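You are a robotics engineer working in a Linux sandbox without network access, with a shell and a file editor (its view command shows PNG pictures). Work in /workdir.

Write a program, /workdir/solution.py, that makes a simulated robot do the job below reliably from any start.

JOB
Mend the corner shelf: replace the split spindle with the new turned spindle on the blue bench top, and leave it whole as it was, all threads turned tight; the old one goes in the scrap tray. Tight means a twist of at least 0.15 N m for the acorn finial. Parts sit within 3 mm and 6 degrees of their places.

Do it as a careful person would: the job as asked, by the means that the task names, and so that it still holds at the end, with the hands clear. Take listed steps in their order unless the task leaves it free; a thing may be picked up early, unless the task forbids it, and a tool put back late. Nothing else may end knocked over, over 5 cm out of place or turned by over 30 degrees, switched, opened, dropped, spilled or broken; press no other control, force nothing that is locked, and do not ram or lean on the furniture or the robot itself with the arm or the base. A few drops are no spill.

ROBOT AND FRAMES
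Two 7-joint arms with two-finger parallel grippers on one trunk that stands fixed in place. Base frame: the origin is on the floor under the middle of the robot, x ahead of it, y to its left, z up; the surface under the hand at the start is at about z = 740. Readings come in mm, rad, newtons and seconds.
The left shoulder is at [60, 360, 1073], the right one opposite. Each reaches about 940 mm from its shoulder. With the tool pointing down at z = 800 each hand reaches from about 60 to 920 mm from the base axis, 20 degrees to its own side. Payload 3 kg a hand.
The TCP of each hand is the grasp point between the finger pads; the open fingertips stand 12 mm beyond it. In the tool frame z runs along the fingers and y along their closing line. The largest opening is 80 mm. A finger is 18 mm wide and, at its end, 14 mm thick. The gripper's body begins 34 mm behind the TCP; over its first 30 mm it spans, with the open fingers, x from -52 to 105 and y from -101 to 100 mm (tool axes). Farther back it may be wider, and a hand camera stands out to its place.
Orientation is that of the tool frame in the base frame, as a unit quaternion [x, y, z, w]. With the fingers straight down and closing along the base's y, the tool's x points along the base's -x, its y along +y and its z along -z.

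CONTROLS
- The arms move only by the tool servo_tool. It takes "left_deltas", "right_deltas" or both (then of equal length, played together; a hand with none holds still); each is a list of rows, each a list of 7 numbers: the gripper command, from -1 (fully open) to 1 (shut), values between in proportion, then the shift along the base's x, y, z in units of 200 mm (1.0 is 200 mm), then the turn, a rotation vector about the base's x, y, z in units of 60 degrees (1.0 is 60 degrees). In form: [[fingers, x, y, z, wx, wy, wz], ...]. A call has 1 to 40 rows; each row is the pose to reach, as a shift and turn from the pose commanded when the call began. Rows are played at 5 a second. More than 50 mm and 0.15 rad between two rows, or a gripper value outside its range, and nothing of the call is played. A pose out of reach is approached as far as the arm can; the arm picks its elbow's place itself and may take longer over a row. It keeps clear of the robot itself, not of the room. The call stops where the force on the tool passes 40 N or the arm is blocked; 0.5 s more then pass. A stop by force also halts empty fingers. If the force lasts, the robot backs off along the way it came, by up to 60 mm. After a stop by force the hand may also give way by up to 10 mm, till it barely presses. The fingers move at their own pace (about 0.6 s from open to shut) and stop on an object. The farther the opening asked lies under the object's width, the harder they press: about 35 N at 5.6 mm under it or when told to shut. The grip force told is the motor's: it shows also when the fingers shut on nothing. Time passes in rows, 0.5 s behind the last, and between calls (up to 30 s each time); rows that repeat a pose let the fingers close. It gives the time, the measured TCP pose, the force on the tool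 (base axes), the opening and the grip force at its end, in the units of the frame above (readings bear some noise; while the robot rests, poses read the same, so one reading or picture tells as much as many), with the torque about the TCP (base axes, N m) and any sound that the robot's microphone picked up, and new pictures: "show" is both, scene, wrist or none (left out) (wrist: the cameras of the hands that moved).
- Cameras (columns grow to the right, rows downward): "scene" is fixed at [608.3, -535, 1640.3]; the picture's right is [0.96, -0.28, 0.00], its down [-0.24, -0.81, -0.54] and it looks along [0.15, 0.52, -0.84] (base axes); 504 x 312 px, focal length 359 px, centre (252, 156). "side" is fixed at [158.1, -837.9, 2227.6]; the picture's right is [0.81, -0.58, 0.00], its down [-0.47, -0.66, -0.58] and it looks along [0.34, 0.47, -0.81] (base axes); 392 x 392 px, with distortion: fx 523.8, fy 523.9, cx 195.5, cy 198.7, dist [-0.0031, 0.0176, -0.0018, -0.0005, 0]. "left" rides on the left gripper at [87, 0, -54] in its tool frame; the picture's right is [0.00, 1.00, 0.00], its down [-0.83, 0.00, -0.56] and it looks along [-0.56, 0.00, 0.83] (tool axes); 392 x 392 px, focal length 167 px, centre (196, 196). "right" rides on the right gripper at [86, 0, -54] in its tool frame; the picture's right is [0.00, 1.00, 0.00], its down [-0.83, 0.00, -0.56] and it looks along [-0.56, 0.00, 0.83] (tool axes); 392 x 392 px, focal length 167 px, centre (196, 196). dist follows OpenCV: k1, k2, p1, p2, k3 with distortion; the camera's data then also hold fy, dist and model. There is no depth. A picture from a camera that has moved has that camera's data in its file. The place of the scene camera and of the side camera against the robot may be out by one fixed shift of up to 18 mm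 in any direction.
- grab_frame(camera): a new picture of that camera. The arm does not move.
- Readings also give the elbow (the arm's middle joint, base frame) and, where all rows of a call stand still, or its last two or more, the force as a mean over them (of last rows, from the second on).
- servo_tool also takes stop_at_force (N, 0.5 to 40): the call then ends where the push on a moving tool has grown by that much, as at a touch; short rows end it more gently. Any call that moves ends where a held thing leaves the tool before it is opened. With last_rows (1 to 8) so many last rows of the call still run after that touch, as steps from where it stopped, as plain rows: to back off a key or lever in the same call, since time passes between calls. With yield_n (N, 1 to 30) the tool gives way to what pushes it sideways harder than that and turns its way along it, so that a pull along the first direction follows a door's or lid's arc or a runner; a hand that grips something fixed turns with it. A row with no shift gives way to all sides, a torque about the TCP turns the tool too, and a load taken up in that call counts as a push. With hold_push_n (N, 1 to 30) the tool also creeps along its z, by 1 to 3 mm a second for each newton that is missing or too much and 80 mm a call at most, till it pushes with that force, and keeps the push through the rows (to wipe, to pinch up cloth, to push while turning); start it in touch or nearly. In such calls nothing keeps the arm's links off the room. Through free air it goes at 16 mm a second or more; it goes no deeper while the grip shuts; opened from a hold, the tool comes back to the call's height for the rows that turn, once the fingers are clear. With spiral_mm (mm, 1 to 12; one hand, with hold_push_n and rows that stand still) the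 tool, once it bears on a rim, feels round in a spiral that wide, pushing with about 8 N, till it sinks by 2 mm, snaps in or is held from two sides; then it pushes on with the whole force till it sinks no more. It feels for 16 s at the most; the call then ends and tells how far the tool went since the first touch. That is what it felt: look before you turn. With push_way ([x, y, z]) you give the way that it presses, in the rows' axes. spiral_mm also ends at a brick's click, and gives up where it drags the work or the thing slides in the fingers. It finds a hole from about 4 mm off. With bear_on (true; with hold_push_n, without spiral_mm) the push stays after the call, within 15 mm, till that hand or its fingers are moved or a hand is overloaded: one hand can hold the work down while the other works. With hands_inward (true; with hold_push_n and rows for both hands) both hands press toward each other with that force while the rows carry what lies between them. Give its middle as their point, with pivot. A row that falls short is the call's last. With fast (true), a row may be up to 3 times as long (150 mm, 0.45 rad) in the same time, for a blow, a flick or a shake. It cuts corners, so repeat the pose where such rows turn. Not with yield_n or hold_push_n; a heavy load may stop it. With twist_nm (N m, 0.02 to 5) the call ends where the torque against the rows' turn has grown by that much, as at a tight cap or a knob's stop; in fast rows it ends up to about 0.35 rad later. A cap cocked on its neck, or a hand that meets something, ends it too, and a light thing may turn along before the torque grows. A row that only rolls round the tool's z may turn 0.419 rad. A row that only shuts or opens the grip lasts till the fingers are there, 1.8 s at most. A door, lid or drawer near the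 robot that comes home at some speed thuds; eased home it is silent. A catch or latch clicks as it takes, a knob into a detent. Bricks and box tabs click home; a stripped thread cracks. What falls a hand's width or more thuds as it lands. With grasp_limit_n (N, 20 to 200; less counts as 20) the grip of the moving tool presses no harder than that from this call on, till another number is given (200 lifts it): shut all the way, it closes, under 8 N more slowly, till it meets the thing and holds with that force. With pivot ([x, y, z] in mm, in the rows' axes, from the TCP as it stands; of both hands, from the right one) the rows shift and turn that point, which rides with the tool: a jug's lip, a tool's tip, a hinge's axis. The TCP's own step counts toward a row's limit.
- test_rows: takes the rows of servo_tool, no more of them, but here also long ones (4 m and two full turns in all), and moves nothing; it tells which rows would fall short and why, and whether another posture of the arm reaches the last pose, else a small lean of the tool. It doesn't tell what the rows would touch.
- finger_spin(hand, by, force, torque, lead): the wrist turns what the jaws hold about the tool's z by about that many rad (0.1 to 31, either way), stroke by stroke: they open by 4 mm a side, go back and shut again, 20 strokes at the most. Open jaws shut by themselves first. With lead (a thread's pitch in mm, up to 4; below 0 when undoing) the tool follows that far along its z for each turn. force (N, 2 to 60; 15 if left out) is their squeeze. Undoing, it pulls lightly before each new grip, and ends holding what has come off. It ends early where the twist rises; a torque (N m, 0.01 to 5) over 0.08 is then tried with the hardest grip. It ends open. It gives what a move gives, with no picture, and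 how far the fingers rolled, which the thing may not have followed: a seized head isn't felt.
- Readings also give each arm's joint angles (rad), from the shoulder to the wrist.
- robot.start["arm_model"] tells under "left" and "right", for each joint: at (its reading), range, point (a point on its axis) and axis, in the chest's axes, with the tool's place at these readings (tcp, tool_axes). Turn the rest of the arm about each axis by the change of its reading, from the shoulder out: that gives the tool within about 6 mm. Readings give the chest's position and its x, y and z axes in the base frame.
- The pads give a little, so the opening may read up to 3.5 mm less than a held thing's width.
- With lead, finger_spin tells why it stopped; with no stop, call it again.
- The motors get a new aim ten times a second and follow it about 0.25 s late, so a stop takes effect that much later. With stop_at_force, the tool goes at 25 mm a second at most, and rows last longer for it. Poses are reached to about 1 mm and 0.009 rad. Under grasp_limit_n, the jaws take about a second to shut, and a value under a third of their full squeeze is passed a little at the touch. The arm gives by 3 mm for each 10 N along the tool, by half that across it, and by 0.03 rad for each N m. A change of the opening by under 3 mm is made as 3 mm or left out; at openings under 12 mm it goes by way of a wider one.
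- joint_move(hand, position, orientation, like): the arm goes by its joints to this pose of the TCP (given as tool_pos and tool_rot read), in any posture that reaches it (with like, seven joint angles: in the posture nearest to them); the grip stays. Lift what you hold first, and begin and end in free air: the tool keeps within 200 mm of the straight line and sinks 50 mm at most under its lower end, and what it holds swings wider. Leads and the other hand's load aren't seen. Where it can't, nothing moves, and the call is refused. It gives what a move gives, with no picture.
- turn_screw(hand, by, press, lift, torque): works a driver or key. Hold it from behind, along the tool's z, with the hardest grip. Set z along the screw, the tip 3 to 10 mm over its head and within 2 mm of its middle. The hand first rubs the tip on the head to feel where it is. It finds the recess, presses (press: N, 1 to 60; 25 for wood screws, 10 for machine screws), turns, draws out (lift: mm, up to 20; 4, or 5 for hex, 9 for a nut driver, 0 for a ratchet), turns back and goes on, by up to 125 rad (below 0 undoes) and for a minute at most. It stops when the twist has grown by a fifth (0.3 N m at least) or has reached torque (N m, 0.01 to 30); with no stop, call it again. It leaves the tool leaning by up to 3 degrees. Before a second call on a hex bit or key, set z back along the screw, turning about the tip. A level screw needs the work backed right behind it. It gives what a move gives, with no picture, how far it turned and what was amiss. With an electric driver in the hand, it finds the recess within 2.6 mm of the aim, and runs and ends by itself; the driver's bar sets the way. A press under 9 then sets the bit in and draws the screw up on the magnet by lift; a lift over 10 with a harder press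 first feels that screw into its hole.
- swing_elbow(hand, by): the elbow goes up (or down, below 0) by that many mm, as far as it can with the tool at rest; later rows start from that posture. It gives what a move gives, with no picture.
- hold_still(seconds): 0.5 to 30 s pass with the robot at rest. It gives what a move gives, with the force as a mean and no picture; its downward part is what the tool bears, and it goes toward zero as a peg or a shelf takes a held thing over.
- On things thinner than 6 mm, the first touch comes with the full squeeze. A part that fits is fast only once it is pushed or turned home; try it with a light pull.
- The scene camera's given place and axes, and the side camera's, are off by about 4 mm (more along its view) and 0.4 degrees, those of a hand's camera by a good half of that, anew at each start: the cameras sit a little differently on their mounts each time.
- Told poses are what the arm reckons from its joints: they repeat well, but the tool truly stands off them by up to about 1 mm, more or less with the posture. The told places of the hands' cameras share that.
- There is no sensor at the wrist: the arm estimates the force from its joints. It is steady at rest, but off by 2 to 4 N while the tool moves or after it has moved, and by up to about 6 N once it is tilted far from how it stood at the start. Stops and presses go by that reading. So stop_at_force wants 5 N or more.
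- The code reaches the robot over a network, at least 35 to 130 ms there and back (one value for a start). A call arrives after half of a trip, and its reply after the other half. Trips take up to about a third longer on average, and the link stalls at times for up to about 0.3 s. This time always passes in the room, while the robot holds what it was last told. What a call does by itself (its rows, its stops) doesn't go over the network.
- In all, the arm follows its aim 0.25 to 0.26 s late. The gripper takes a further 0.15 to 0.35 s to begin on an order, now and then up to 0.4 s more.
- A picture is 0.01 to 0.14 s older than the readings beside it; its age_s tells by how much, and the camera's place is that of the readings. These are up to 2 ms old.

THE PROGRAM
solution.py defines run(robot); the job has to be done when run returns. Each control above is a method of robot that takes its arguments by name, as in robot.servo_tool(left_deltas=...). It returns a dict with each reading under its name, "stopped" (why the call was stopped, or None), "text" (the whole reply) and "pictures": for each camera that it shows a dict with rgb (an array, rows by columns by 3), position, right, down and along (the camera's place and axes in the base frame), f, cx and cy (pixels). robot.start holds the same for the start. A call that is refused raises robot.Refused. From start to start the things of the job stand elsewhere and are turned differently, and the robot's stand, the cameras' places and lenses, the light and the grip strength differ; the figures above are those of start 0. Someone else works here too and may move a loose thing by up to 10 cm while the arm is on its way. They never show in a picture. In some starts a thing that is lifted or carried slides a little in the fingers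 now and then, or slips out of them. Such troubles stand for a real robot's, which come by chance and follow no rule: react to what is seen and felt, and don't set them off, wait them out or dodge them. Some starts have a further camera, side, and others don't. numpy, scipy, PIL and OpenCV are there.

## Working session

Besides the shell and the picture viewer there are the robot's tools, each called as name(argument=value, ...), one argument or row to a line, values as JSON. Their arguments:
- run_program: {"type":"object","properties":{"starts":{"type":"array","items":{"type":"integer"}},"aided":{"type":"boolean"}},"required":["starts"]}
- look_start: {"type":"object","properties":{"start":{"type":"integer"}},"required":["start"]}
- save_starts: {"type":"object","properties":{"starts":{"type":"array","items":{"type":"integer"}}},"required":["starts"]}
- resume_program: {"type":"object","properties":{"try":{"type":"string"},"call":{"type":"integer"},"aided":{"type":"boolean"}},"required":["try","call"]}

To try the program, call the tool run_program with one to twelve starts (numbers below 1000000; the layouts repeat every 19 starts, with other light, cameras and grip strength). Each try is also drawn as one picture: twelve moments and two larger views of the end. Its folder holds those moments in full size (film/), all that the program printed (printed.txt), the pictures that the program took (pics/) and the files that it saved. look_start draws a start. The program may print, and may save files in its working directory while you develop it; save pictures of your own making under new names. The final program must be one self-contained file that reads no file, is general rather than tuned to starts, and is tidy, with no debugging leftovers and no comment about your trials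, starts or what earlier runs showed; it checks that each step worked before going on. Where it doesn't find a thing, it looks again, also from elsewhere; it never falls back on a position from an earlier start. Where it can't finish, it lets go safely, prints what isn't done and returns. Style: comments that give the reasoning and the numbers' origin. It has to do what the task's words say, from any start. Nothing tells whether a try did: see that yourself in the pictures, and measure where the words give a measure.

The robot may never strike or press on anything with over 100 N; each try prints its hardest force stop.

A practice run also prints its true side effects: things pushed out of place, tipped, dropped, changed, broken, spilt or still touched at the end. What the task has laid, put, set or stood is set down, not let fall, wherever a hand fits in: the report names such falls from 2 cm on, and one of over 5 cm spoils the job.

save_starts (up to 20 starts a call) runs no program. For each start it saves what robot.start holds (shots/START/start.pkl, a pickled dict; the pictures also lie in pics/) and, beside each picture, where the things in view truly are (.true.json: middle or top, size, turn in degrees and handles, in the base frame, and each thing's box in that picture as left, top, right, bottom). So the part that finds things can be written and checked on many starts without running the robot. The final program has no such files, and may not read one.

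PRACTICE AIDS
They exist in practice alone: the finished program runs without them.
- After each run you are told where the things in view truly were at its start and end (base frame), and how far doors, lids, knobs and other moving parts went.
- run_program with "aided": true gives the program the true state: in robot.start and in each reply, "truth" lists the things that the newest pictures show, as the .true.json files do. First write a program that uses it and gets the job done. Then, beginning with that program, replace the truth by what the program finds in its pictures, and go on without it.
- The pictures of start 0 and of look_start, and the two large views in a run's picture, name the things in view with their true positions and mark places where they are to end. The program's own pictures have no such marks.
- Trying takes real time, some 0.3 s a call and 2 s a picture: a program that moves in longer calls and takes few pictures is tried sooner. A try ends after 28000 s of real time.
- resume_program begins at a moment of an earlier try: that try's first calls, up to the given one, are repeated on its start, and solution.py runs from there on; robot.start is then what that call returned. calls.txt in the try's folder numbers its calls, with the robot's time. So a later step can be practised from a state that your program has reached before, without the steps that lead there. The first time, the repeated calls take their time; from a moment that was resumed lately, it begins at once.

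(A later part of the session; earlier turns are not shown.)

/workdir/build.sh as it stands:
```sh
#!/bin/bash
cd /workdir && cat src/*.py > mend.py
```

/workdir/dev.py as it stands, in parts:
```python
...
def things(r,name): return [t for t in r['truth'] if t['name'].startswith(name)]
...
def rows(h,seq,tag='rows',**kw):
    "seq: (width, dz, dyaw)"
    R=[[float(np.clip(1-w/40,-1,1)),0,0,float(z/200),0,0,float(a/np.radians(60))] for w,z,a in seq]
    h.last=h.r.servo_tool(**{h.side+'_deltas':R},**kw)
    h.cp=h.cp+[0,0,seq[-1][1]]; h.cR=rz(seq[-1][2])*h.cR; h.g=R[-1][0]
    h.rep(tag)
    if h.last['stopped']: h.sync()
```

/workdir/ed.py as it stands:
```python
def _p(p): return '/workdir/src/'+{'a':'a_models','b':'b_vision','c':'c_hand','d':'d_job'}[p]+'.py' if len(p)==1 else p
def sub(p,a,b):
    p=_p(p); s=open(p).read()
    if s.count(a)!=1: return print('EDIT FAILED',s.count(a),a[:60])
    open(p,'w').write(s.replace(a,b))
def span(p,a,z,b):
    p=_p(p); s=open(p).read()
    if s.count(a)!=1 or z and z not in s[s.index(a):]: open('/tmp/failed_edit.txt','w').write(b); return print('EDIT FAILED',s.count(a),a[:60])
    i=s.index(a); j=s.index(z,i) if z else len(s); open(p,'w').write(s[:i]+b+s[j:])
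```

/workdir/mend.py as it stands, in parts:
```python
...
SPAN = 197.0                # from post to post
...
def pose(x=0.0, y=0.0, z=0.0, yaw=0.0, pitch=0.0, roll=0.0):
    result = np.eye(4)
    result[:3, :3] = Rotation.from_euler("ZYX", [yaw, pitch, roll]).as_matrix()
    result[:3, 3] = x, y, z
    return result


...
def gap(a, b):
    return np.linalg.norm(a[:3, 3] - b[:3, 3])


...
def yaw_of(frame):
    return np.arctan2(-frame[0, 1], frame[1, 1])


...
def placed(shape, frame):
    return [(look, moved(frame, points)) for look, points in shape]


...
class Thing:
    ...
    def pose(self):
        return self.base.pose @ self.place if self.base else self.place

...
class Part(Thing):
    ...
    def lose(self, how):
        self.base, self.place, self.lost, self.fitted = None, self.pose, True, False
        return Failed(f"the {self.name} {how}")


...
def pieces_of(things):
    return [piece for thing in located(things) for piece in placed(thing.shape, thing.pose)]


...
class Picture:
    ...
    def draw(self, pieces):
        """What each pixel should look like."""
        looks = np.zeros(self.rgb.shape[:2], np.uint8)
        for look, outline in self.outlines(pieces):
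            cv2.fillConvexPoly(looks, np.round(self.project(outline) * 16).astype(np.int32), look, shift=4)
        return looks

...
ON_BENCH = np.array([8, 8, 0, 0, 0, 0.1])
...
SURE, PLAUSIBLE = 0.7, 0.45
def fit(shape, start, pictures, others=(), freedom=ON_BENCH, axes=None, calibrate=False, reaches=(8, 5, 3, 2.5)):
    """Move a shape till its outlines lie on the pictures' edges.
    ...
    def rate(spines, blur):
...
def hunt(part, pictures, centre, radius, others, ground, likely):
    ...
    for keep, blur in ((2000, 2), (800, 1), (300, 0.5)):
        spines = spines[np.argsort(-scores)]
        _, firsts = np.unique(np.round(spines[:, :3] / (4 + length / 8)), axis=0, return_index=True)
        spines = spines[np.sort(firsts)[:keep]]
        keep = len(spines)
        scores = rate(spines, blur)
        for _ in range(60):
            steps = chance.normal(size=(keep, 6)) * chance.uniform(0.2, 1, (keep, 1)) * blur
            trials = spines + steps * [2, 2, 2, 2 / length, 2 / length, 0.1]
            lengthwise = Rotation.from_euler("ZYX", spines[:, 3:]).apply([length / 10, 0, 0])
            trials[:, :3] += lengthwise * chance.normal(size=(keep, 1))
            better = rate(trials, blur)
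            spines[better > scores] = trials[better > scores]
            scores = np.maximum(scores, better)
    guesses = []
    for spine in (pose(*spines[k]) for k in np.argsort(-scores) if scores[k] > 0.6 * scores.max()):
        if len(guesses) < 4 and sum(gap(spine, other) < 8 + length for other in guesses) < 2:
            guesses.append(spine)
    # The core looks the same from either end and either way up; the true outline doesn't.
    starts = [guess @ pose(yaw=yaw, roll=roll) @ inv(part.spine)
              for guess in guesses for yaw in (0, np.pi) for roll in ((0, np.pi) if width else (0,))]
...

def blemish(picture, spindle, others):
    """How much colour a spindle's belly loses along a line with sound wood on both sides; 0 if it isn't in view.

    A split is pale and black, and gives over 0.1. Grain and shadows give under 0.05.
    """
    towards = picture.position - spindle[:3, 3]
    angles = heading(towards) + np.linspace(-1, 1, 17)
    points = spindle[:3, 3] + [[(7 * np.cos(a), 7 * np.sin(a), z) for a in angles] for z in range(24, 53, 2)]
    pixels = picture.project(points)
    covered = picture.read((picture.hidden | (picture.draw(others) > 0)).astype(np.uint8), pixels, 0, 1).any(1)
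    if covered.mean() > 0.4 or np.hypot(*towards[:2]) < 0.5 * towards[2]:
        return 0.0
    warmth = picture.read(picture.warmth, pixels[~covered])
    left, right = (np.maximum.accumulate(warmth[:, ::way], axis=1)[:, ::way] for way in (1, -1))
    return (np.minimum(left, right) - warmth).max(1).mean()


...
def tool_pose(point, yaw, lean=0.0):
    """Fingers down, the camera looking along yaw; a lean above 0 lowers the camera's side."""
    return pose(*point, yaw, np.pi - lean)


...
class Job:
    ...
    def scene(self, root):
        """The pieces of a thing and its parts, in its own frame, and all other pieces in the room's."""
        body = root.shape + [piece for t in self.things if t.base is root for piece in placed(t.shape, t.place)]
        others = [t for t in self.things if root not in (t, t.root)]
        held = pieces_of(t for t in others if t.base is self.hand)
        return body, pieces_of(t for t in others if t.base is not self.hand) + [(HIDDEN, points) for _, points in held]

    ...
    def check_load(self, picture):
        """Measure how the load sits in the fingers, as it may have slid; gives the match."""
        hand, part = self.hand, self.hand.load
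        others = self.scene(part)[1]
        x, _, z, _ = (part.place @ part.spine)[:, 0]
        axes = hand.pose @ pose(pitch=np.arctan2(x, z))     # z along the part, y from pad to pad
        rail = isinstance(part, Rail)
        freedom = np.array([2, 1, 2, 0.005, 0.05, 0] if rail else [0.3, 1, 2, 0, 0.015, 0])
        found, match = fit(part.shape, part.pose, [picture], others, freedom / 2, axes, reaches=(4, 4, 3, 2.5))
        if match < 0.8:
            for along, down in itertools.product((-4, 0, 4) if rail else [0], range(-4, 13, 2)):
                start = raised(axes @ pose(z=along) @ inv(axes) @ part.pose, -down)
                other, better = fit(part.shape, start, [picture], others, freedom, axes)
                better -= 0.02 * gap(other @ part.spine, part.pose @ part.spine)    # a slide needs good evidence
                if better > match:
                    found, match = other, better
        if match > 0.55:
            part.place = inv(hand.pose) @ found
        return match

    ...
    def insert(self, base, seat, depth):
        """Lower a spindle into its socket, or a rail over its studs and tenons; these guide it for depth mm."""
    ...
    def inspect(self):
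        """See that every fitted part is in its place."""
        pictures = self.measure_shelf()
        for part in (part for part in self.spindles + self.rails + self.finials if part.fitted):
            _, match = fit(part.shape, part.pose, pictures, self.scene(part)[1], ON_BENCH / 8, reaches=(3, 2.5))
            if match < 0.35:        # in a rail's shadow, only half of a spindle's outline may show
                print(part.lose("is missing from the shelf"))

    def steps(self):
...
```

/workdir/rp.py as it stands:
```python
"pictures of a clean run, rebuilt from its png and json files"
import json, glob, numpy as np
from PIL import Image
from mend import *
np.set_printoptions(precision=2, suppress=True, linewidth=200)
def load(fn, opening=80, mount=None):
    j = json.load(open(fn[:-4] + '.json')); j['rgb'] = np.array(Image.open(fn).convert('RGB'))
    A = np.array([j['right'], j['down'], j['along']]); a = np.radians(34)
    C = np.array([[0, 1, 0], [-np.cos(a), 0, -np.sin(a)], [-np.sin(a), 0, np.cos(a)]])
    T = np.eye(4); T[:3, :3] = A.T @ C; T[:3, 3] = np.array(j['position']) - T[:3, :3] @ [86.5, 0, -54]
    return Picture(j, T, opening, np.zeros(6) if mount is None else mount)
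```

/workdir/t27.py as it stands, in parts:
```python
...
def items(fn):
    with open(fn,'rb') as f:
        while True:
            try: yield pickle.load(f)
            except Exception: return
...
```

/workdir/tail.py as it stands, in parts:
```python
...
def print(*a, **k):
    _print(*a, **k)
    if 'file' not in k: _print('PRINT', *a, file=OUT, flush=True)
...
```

View /workdir/pics/m1.png

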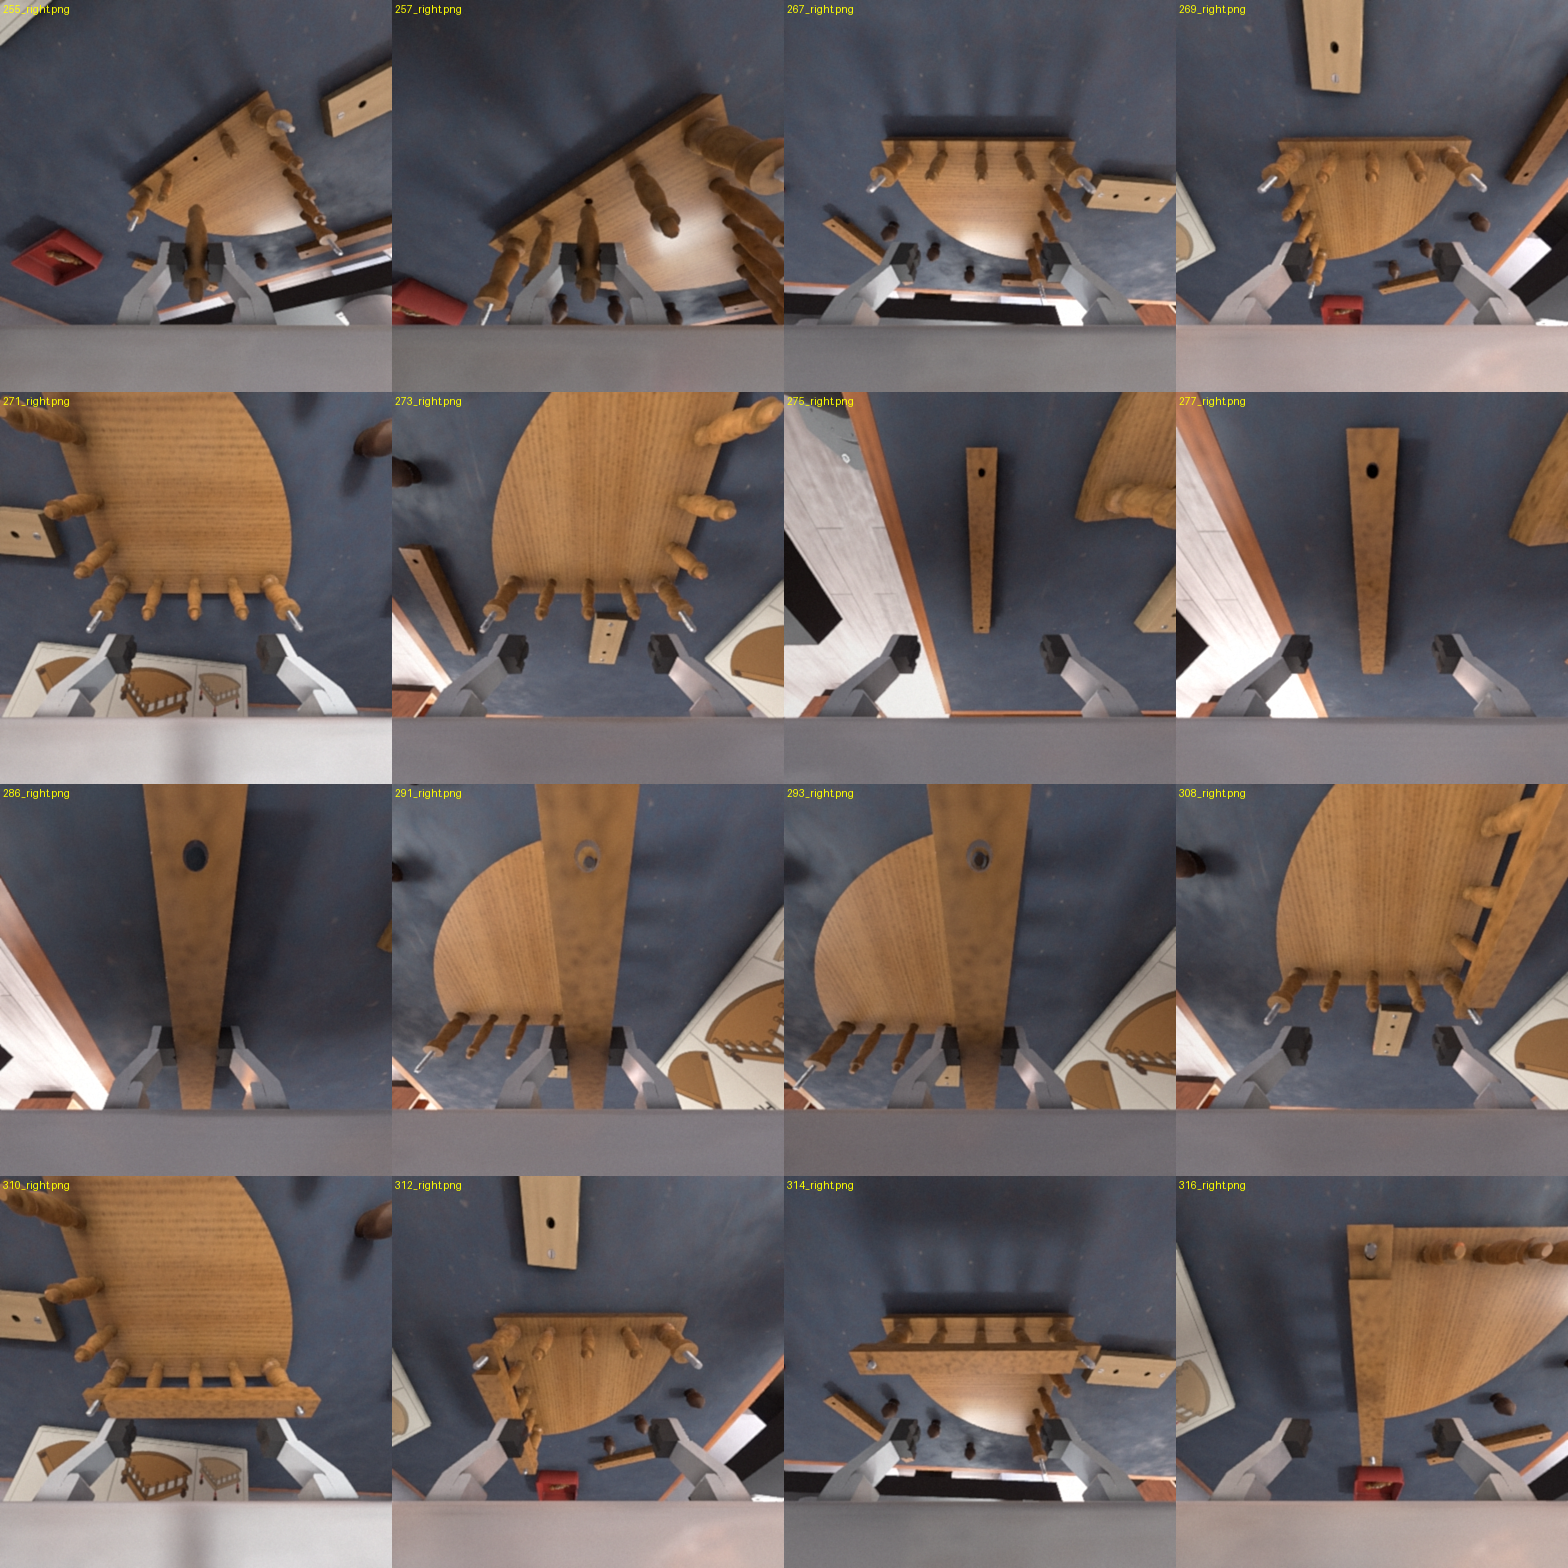

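```bash
cd /workdir; cat > insp.py <<'E'
"collect the four-view inspections of clean runs"
import sys, pickle, os
from rp import *
from multiprocessing import Pool
class R: start={}
VIEWS=[((SPAN / 2, 30, 152), -np.pi / 2), ((30, SPAN / 2, 152), np.pi),((SPAN / 2, 10, 170), np.pi / 2), ((10, SPAN / 2, 170), 0)]
def tool(fn):
    j = json.load(open(fn[:-4] + '.json'))
    A = np.array([j['right'], j['down'], j['along']]); a = np.radians(34)
    C = np.array([[0, 1, 0], [-np.cos(a), 0, -np.sin(a)], [-np.sin(a), 0, np.cos(a)]])
    T = np.eye(4); T[:3, :3] = A.T @ C; T[:3, 3] = np.array(j['position']) - T[:3, :3] @ [86.5, 0, -54]; return T
def job_for(n):
    job=Job(R); job.things=[job.shelf]+job.spindles+(job.rails+job.finials)[:n]; return job
def one(run):
    fs=sorted(glob.glob(run+'/pics/*_right.png'),key=lambda f:int(os.path.basename(f).split('_')[0])); Ts=[tool(f) for f in fs]
    out=[]; mount=np.zeros(6); k=0
    while k<len(fs)-3:
        z=sorted(T[2,3] for T in Ts[k:k+4])
        if np.abs(np.array(z)-[892,892,910,910]).max()<3:
            pics=[load(f,80,mount) for f in fs[k:k+4]]
            cands=[T@inv(tool_pose(*v)) for T in Ts[k:k+4] for v in VIEWS if abs(T[2,3]-740-v[0][2])<3]
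            S=max(cands,key=lambda c:sum(np.exp(-gap(c,d)/20) for d in cands)); S=pose(*S[:2,3],740,yaw_of(S))
            best=None
            for n in ((5,) if not out else (0,1,2,5)):
                job=job_for(n); job.shelf.place=S
                W,m=fit(job.scene(job.shelf)[0],S,pics,calibrate=not out)
                if best is None or m>best[0]: best=(m,n,W)
            out.append((fs[k:k+4],mount.copy(),*best)); k+=4
        else: k+=1
    return run,out
if __name__=='__main__':
    runs=[r for p in sys.argv[1:] for r in sorted(glob.glob(f'runs/{p}_*'))]
    with Pool(os.cpu_count()) as p: res=dict(p.map(one,runs))
    pickle.dump(res,open('/tmp/insp.pkl','wb'))
    for r,o in res.items(): print(r,[(round(x[2],2),x[3]) for x in o])
E
nproc; ls -d runs/05[2-8]* | cut -c6-8 | uniq -c; time OMP_NUM_THREADS=1 python insp.py 052 053 054 058 063 2>&1 | sed 's/np.float64//g' | tail -60
```

```text
2
     12 052
     12 053
      4 054
      1 055
      1 056
      3 057
     10 058
runs/052_start400 [((0.49), 5), ((0.94), 1)]
runs/052_start401 [((0.49), 5), ((0.94), 1)]
runs/052_start402 [((0.47), 5), ((0.95), 1)]
runs/052_start403 [((0.5), 5), ((0.96), 1)]
runs/052_start404 [((0.45), 5), ((0.94), 1)]
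runs/052_start405 [((0.51), 5), ((0.94), 1)]
runs/052_start406 [((0.52), 5), ((0.97), 1)]
runs/052_start407 [((0.46), 5), ((0.92), 1)]
runs/052_start408 [((0.52), 5), ((0.95), 1)]
runs/052_start409 [((0.49), 5), ((0.94), 1)]
runs/052_start410 [((0.52), 5), ((0.94), 1)]
runs/052_start411 [((0.5), 5), ((0.96), 1)]
runs/053_start123457 [((0.53), 5), ((0.96), 1)]
runs/053_start31337 [((0.5), 5), ((0.92), 1)]
runs/053_start412 [((0.51), 5), ((0.94), 1)]
runs/053_start413 [((0.52), 5), ((0.96), 1)]
runs/053_start414 [((0.52), 5), ((0.94), 1)]
runs/053_start415 [((0.48), 5), ((0.93), 1)]
runs/053_start416 [((0.49), 5), ((0.94), 1)]
runs/053_start417 [((0.47), 5), ((0.9), 1)]
runs/053_start418 [((0.5), 5), ((0.96), 1)]
runs/053_start50021 [((0.49), 5), ((0.91), 1)]
runs/053_start777001 [((0.5), 5), ((0.94), 1)]
runs/053_start900016 [((0.45), 5), ((0.92), 1)]
runs/054_start31337 [((0.51), 5), ((0.94), 1)]
runs/054_start403 [((0.52), 5), ((0.95), 1)]
runs/054_start409 [((0.49), 5), ((0.95), 1)]
runs/054_start416 [((0.5), 5), ((0.93), 1)]
runs/058_start500 [((0.49), 5), ((0.93), 1)]
runs/058_start501 [((0.51), 5), ((0.98), 1)]
runs/058_start502 [((0.51), 5), ((0.96), 1)]
runs/058_start503 [((0.5), 5), ((0.96), 1)]
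runs/058_start504 [((0.5), 5), ((0.96), 1), ((0.95), 1)]
runs/058_start505 [((0.5), 5), ((0.95), 1)]
runs/058_start506 [((0.51), 5), ((0.96), 1)]
runs/058_start507 []
runs/058_start508 [((0.48), 5), ((0.93), 1)]
runs/058_start509 [((0.52), 5), ((0.96), 1)]
runs/063_start600 [((0.5), 5), ((0.95), 1)]
runs/063_start601 [((0.51), 5), ((0.95), 1)]
runs/063_start602 [((0.5), 5), ((0.91), 1)]
runs/063_start603 [((0.51), 5), ((0.94), 1)]
runs/063_start604 [((0.51), 5), ((0.95), 1)]
runs/063_start605 [((0.47), 5), ((0.9), 1)]
runs/063_start606 [((0.5), 5), ((0.91), 1)]
runs/063_start607 [((0.51), 5), ((0.95), 1)]
runs/063_start608 [((0.47), 5), ((0.93), 1)]
runs/063_start609 [((0.49), 5), ((0.93), 1)]
runs/063_start610 [((0.49), 5), ((0.92), 1)]
runs/063_start611 [((0.48), 5), ((0.92), 1)]
real	1m7.929s
user	1m59.055s
sys	0m0.355s
```

```bash
cd /workdir; sed -i 's/if np.abs(np.array(z)-\[892,892,910,910\]).max()<3:/if (np.abs(np.array(z)-[896,896,910,910])<[7,7,3,3]).all():/; s/if abs(T\[2,3\]-740-v\[0\]\[2\])<3\]/if (T[2,3]>905)==(v[0][2]>160)]/' insp.py; time OMP_NUM_THREADS=1 python insp.py 052 053 058 063 2>&1 | sed 's/np.float64//g' | tail -14
cat > /tmp/insp2.py <<'E'
import sys; sys.path.insert(0,'/workdir')
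from insp import *
res=pickle.load(open('/tmp/insp.pkl','rb'))
def ev(item):
    run,out=item; rows=[]
    for fs,mount,m,n,W in out[1:]:
        pics=[load(f,80,mount) for f in fs]; job=job_for(n); job.shelf.place=W
        for i,part in enumerate(job.things[1:]):
            others=job.scene(part)[1]
            a=fit(part.shape,part.pose,pics,others,ON_BENCH/8,reaches=(3,2.5))[1]
            b=np.nan
            if i<6: b=fit(part.shape,W@pose(*((24,0) if i<3 else (0,24)))@part.seat,pics,others+pieces_of([part]),ON_BENCH/8,reaches=(3,2.5))[1]
            rows.append((run,n,i,type(part).__name__+('*' if i<6 and n>i//3 else ''),a,b))
    return rows
with Pool(2) as p: rows=sum(p.map(ev,res.items()),[])
for k in sorted({r[3] for r in rows}):
    a=np.array([r[4] for r in rows if r[3]==k]); b=np.array([r[5] for r in rows if r[3]==k])
    print(k,len(a),'present',np.percentile(a,[0,1,5,50]),'absent',np.percentile(b,[50,95,99,100]))
for r in sorted(rows,key=lambda r:r[4])[:14]: print(r[:4],round(r[4],2))
E
OMP_NUM_THREADS=1 python /tmp/insp2.py
```

```text
runs/058_start508 [((0.9), 5), ((0.93), 0), ((0.93), 1), ((0.91), 5)]
runs/058_start509 [((0.97), 5), ((0.96), 0), ((0.96), 1), ((0.96), 5)]
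runs/063_start600 [((0.96), 5), ((0.96), 0), ((0.96), 1), ((0.95), 5)]
runs/063_start601 [((0.97), 5), ((0.97), 0), ((0.96), 1), ((0.97), 5)]
runs/063_start602 [((0.93), 5), ((0.9), 0), ((0.91), 1), ((0.94), 5)]
runs/063_start603 [((0.97), 5), ((0.97), 0), ((0.95), 1), ((0.96), 5)]
runs/063_start604 [((0.97), 5), ((0.96), 0), ((0.95), 1), ((0.96), 5)]
runs/063_start605 [((0.92), 5), ((0.9), 0), ((0.9), 1), ((0.93), 5)]
runs/063_start606 [((0.93), 5), ((0.94), 0), ((0.91), 1), ((0.93), 5)]
runs/063_start607 [((0.97), 5), ((0.97), 0), ((0.96), 1), ((0.97), 5)]
runs/063_start608 [((0.89), 5), ((0.93), 0), ((0.92), 1)]
runs/063_start609 [((0.94), 5), ((0.95), 0), ((0.93), 1), ((0.95), 5)]
runs/063_start610 [((0.92), 5), ((0.94), 0), ((0.92), 1), ((0.92), 5)]
runs/063_start611 [((0.93), 5), ((0.96), 0), ((0.94), 1), ((0.93), 5)]
Finial 132 present [0.8  0.81 0.85 0.93] absent [nan nan nan nan]
Rail 134 present [0.56 0.57 0.58 0.76] absent [nan nan nan nan]
Spindle 408 present [0.47 0.56 0.66 0.88] absent [0.07 0.15 0.21 0.23]
Spindle* 402 present [0.29 0.36 0.46 0.79] absent [0.09 0.2  0.24 0.27]
('runs/063_start608', 1, 2, 'Spindle*') 0.29
('runs/063_start608', 1, 1, 'Spindle*') 0.32
('runs/058_start508', 5, 0, 'Spindle*') 0.35
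('runs/052_start410', 1, 2, 'Spindle*') 0.35
('runs/052_start410', 5, 2, 'Spindle*') 0.35
('runs/053_start417', 1, 1, 'Spindle*') 0.37
('runs/053_start417', 5, 1, 'Spindle*') 0.37
('runs/058_start508', 1, 0, 'Spindle*') 0.38
('runs/058_start508', 5, 3, 'Spindle*') 0.38
('runs/063_start608', 1, 0, 'Spindle*') 0.4
('runs/052_start407', 5, 3, 'Spindle*') 0.41
('runs/053_start417', 5, 2, 'Spindle*') 0.41
('runs/053_start417', 1, 0, 'Spindle*') 0.41
('runs/063_start605', 1, 1, 'Spindle*') 0.41
real	2m20.456s
user	4m29.400s
sys	0m0.353s
```

```bash
cd /workdir; cat > /tmp/insp3.py <<'E'
import sys; sys.path.insert(0,'/workdir')
from insp import *
res=pickle.load(open('/tmp/insp.pkl','rb'))
K=np.ones((3,3),np.uint8)
def solid(pieces,pics,others):
    v=np.concatenate([p.wood[(cv2.erode(p.draw(pieces),K)>0)&(cv2.dilate(p.draw(others),K)==0)&~p.hidden] for p in pics])
    return (v.mean() if len(v) else np.nan),len(v)
def ev(item):
    run,out=item; rows=[]
    for fs,mount,m,n,W in out[1:]:
        pics=[load(f,80,mount) for f in fs]; job=job_for(n); job.shelf.place=W
        for i,part in enumerate(job.things[1:]):
            others=job.scene(part)[1]
            a,c=solid(pieces_of([part]),pics,others)
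            b=np.nan
            if i<6: b=solid(placed(part.shape,W@pose(*((24,0) if i<3 else (0,24)))@part.seat),pics,others+pieces_of([part]))[0]
            rows.append((run,n,i,type(part).__name__+('*' if i<6 and n>i//3 else ''),a,b,c))
        for part in (job.rails+job.finials)[n:]:
            rows.append((run,n,9,type(part).__name__,np.nan,solid(pieces_of([part]),pics,pieces_of(job.things))[0],1e4))
    return rows
with Pool(2) as p: rows=sum(p.map(ev,res.items()),[])
for k in sorted({r[3] for r in rows}):
    a,b,c=np.array([r[4:] for r in rows if r[3]==k]).T
    print(k,len(a),'present',np.nanpercentile(a,[0,1,5,50]),'absent',np.nanpercentile(b,[50,95,99,100]),'pixels',np.percentile(c,[0,5,50]))
for r in sorted([r for r in rows if r[4]==r[4]],key=lambda r:r[4])[:8]: print(r[:4],round(r[4],2),r[6])
E
OMP_NUM_THREADS=1 python /tmp/insp3.py
```

```text
Finial 405 present [0.91 0.93 0.97 0.99] absent [0.1  0.42 0.46 0.49] pixels [  855.   1337.4 10000. ]
Rail 270 present [0.99 0.99 0.99 1.  ] absent [0.02 0.12 0.18 0.26] pixels [ 9480. 10000. 10000.]
Spindle 408 present [0.98 0.98 0.99 1.  ] absent [0.   0.03 0.41 0.59] pixels [782. 824. 999.]
Spindle* 402 present [0.99 1.   1.   1.  ] absent [0.   0.06 0.13 0.28] pixels [ 70.  102.  195.5]
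('runs/053_start412', 5, 9, 'Finial') 0.91 1935
('runs/053_start412', 5, 10, 'Finial') 0.92 1905
('runs/053_start900016', 5, 10, 'Finial') 0.95 855
('runs/053_start412', 5, 8, 'Finial') 0.96 1721
('runs/053_start777001', 5, 10, 'Finial') 0.96 1181
('runs/063_start606', 5, 10, 'Finial') 0.96 1292
('runs/053_start777001', 5, 8, 'Finial') 0.97 2056
('runs/052_start407', 5, 8, 'Finial') 0.97 1619
```

```bash
cd /workdir; cat > /tmp/e3.py <<'E'
import sys; sys.path.insert(0,'/workdir')
from ed import sub
sub('b','''def blemish(picture''','''def filled(pieces, pictures, others):
    """The share of wood in the pixels where the pieces, and nothing else, should hide the bench."""
    kernel, shares = np.ones((3, 3), np.uint8), [0]
    for picture in pictures:
        alone = (cv2.erode(picture.draw(pieces), kernel) > 0) & (cv2.dilate(picture.draw(others), kernel) == 0)
        shares.extend(picture.wood[alone & ~picture.hidden])
    return np.mean(shares)


def blemish(picture''')
sub('d','''        """See that every fitted part is in its place."""
''','''        """See that every fitted part is in its place. Parts look alike, so only one at a time counts as lost."""
''')
sub('d','''            _, match = fit(part.shape, part.pose, pictures, self.scene(part)[1], ON_BENCH / 8, reaches=(3, 2.5))
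            if match < 0.35:        # in a rail's shadow, only half of a spindle's outline may show
                print(part.lose("is missing from the shelf"))
''','''            others = self.scene(part)[1]
            _, match = fit(part.shape, part.pose, pictures, others, ON_BENCH / 8, reaches=(3, 2.5))
            # In a rail's shadow little of a spindle's outline may show, but its colour still does.
            if match < PLAUSIBLE and filled(pieces_of([part]), pictures, others) < 0.75:
                print(part.lose("is missing from the shelf"))
                return
''')
sub('b','''            trials = spines + steps * [2, 2, 2, 2 / length, 2 / length, 0.1]
''','''            nearby = spines + steps * [2, 2, 2, 2 / length, 2 / length, 0.1]
''')
sub('b','''            trials[:, :3] +=''','''            nearby[:, :3] +=''')
sub('b','''rate(trials, blur)''','''rate(nearby, blur)''')
sub('b','''= trials[better''','''= nearby[better''')
E
python /tmp/e3.py; ./build.sh && cp mend.py solution.py && cp mend.py final_v6.py && python -c "import solution" && awk 'length>120' mend.py; md5sum solution.py
```

```text
46a23d3e135b9a3c87a1dabd18ef3cc8  solution.py
```

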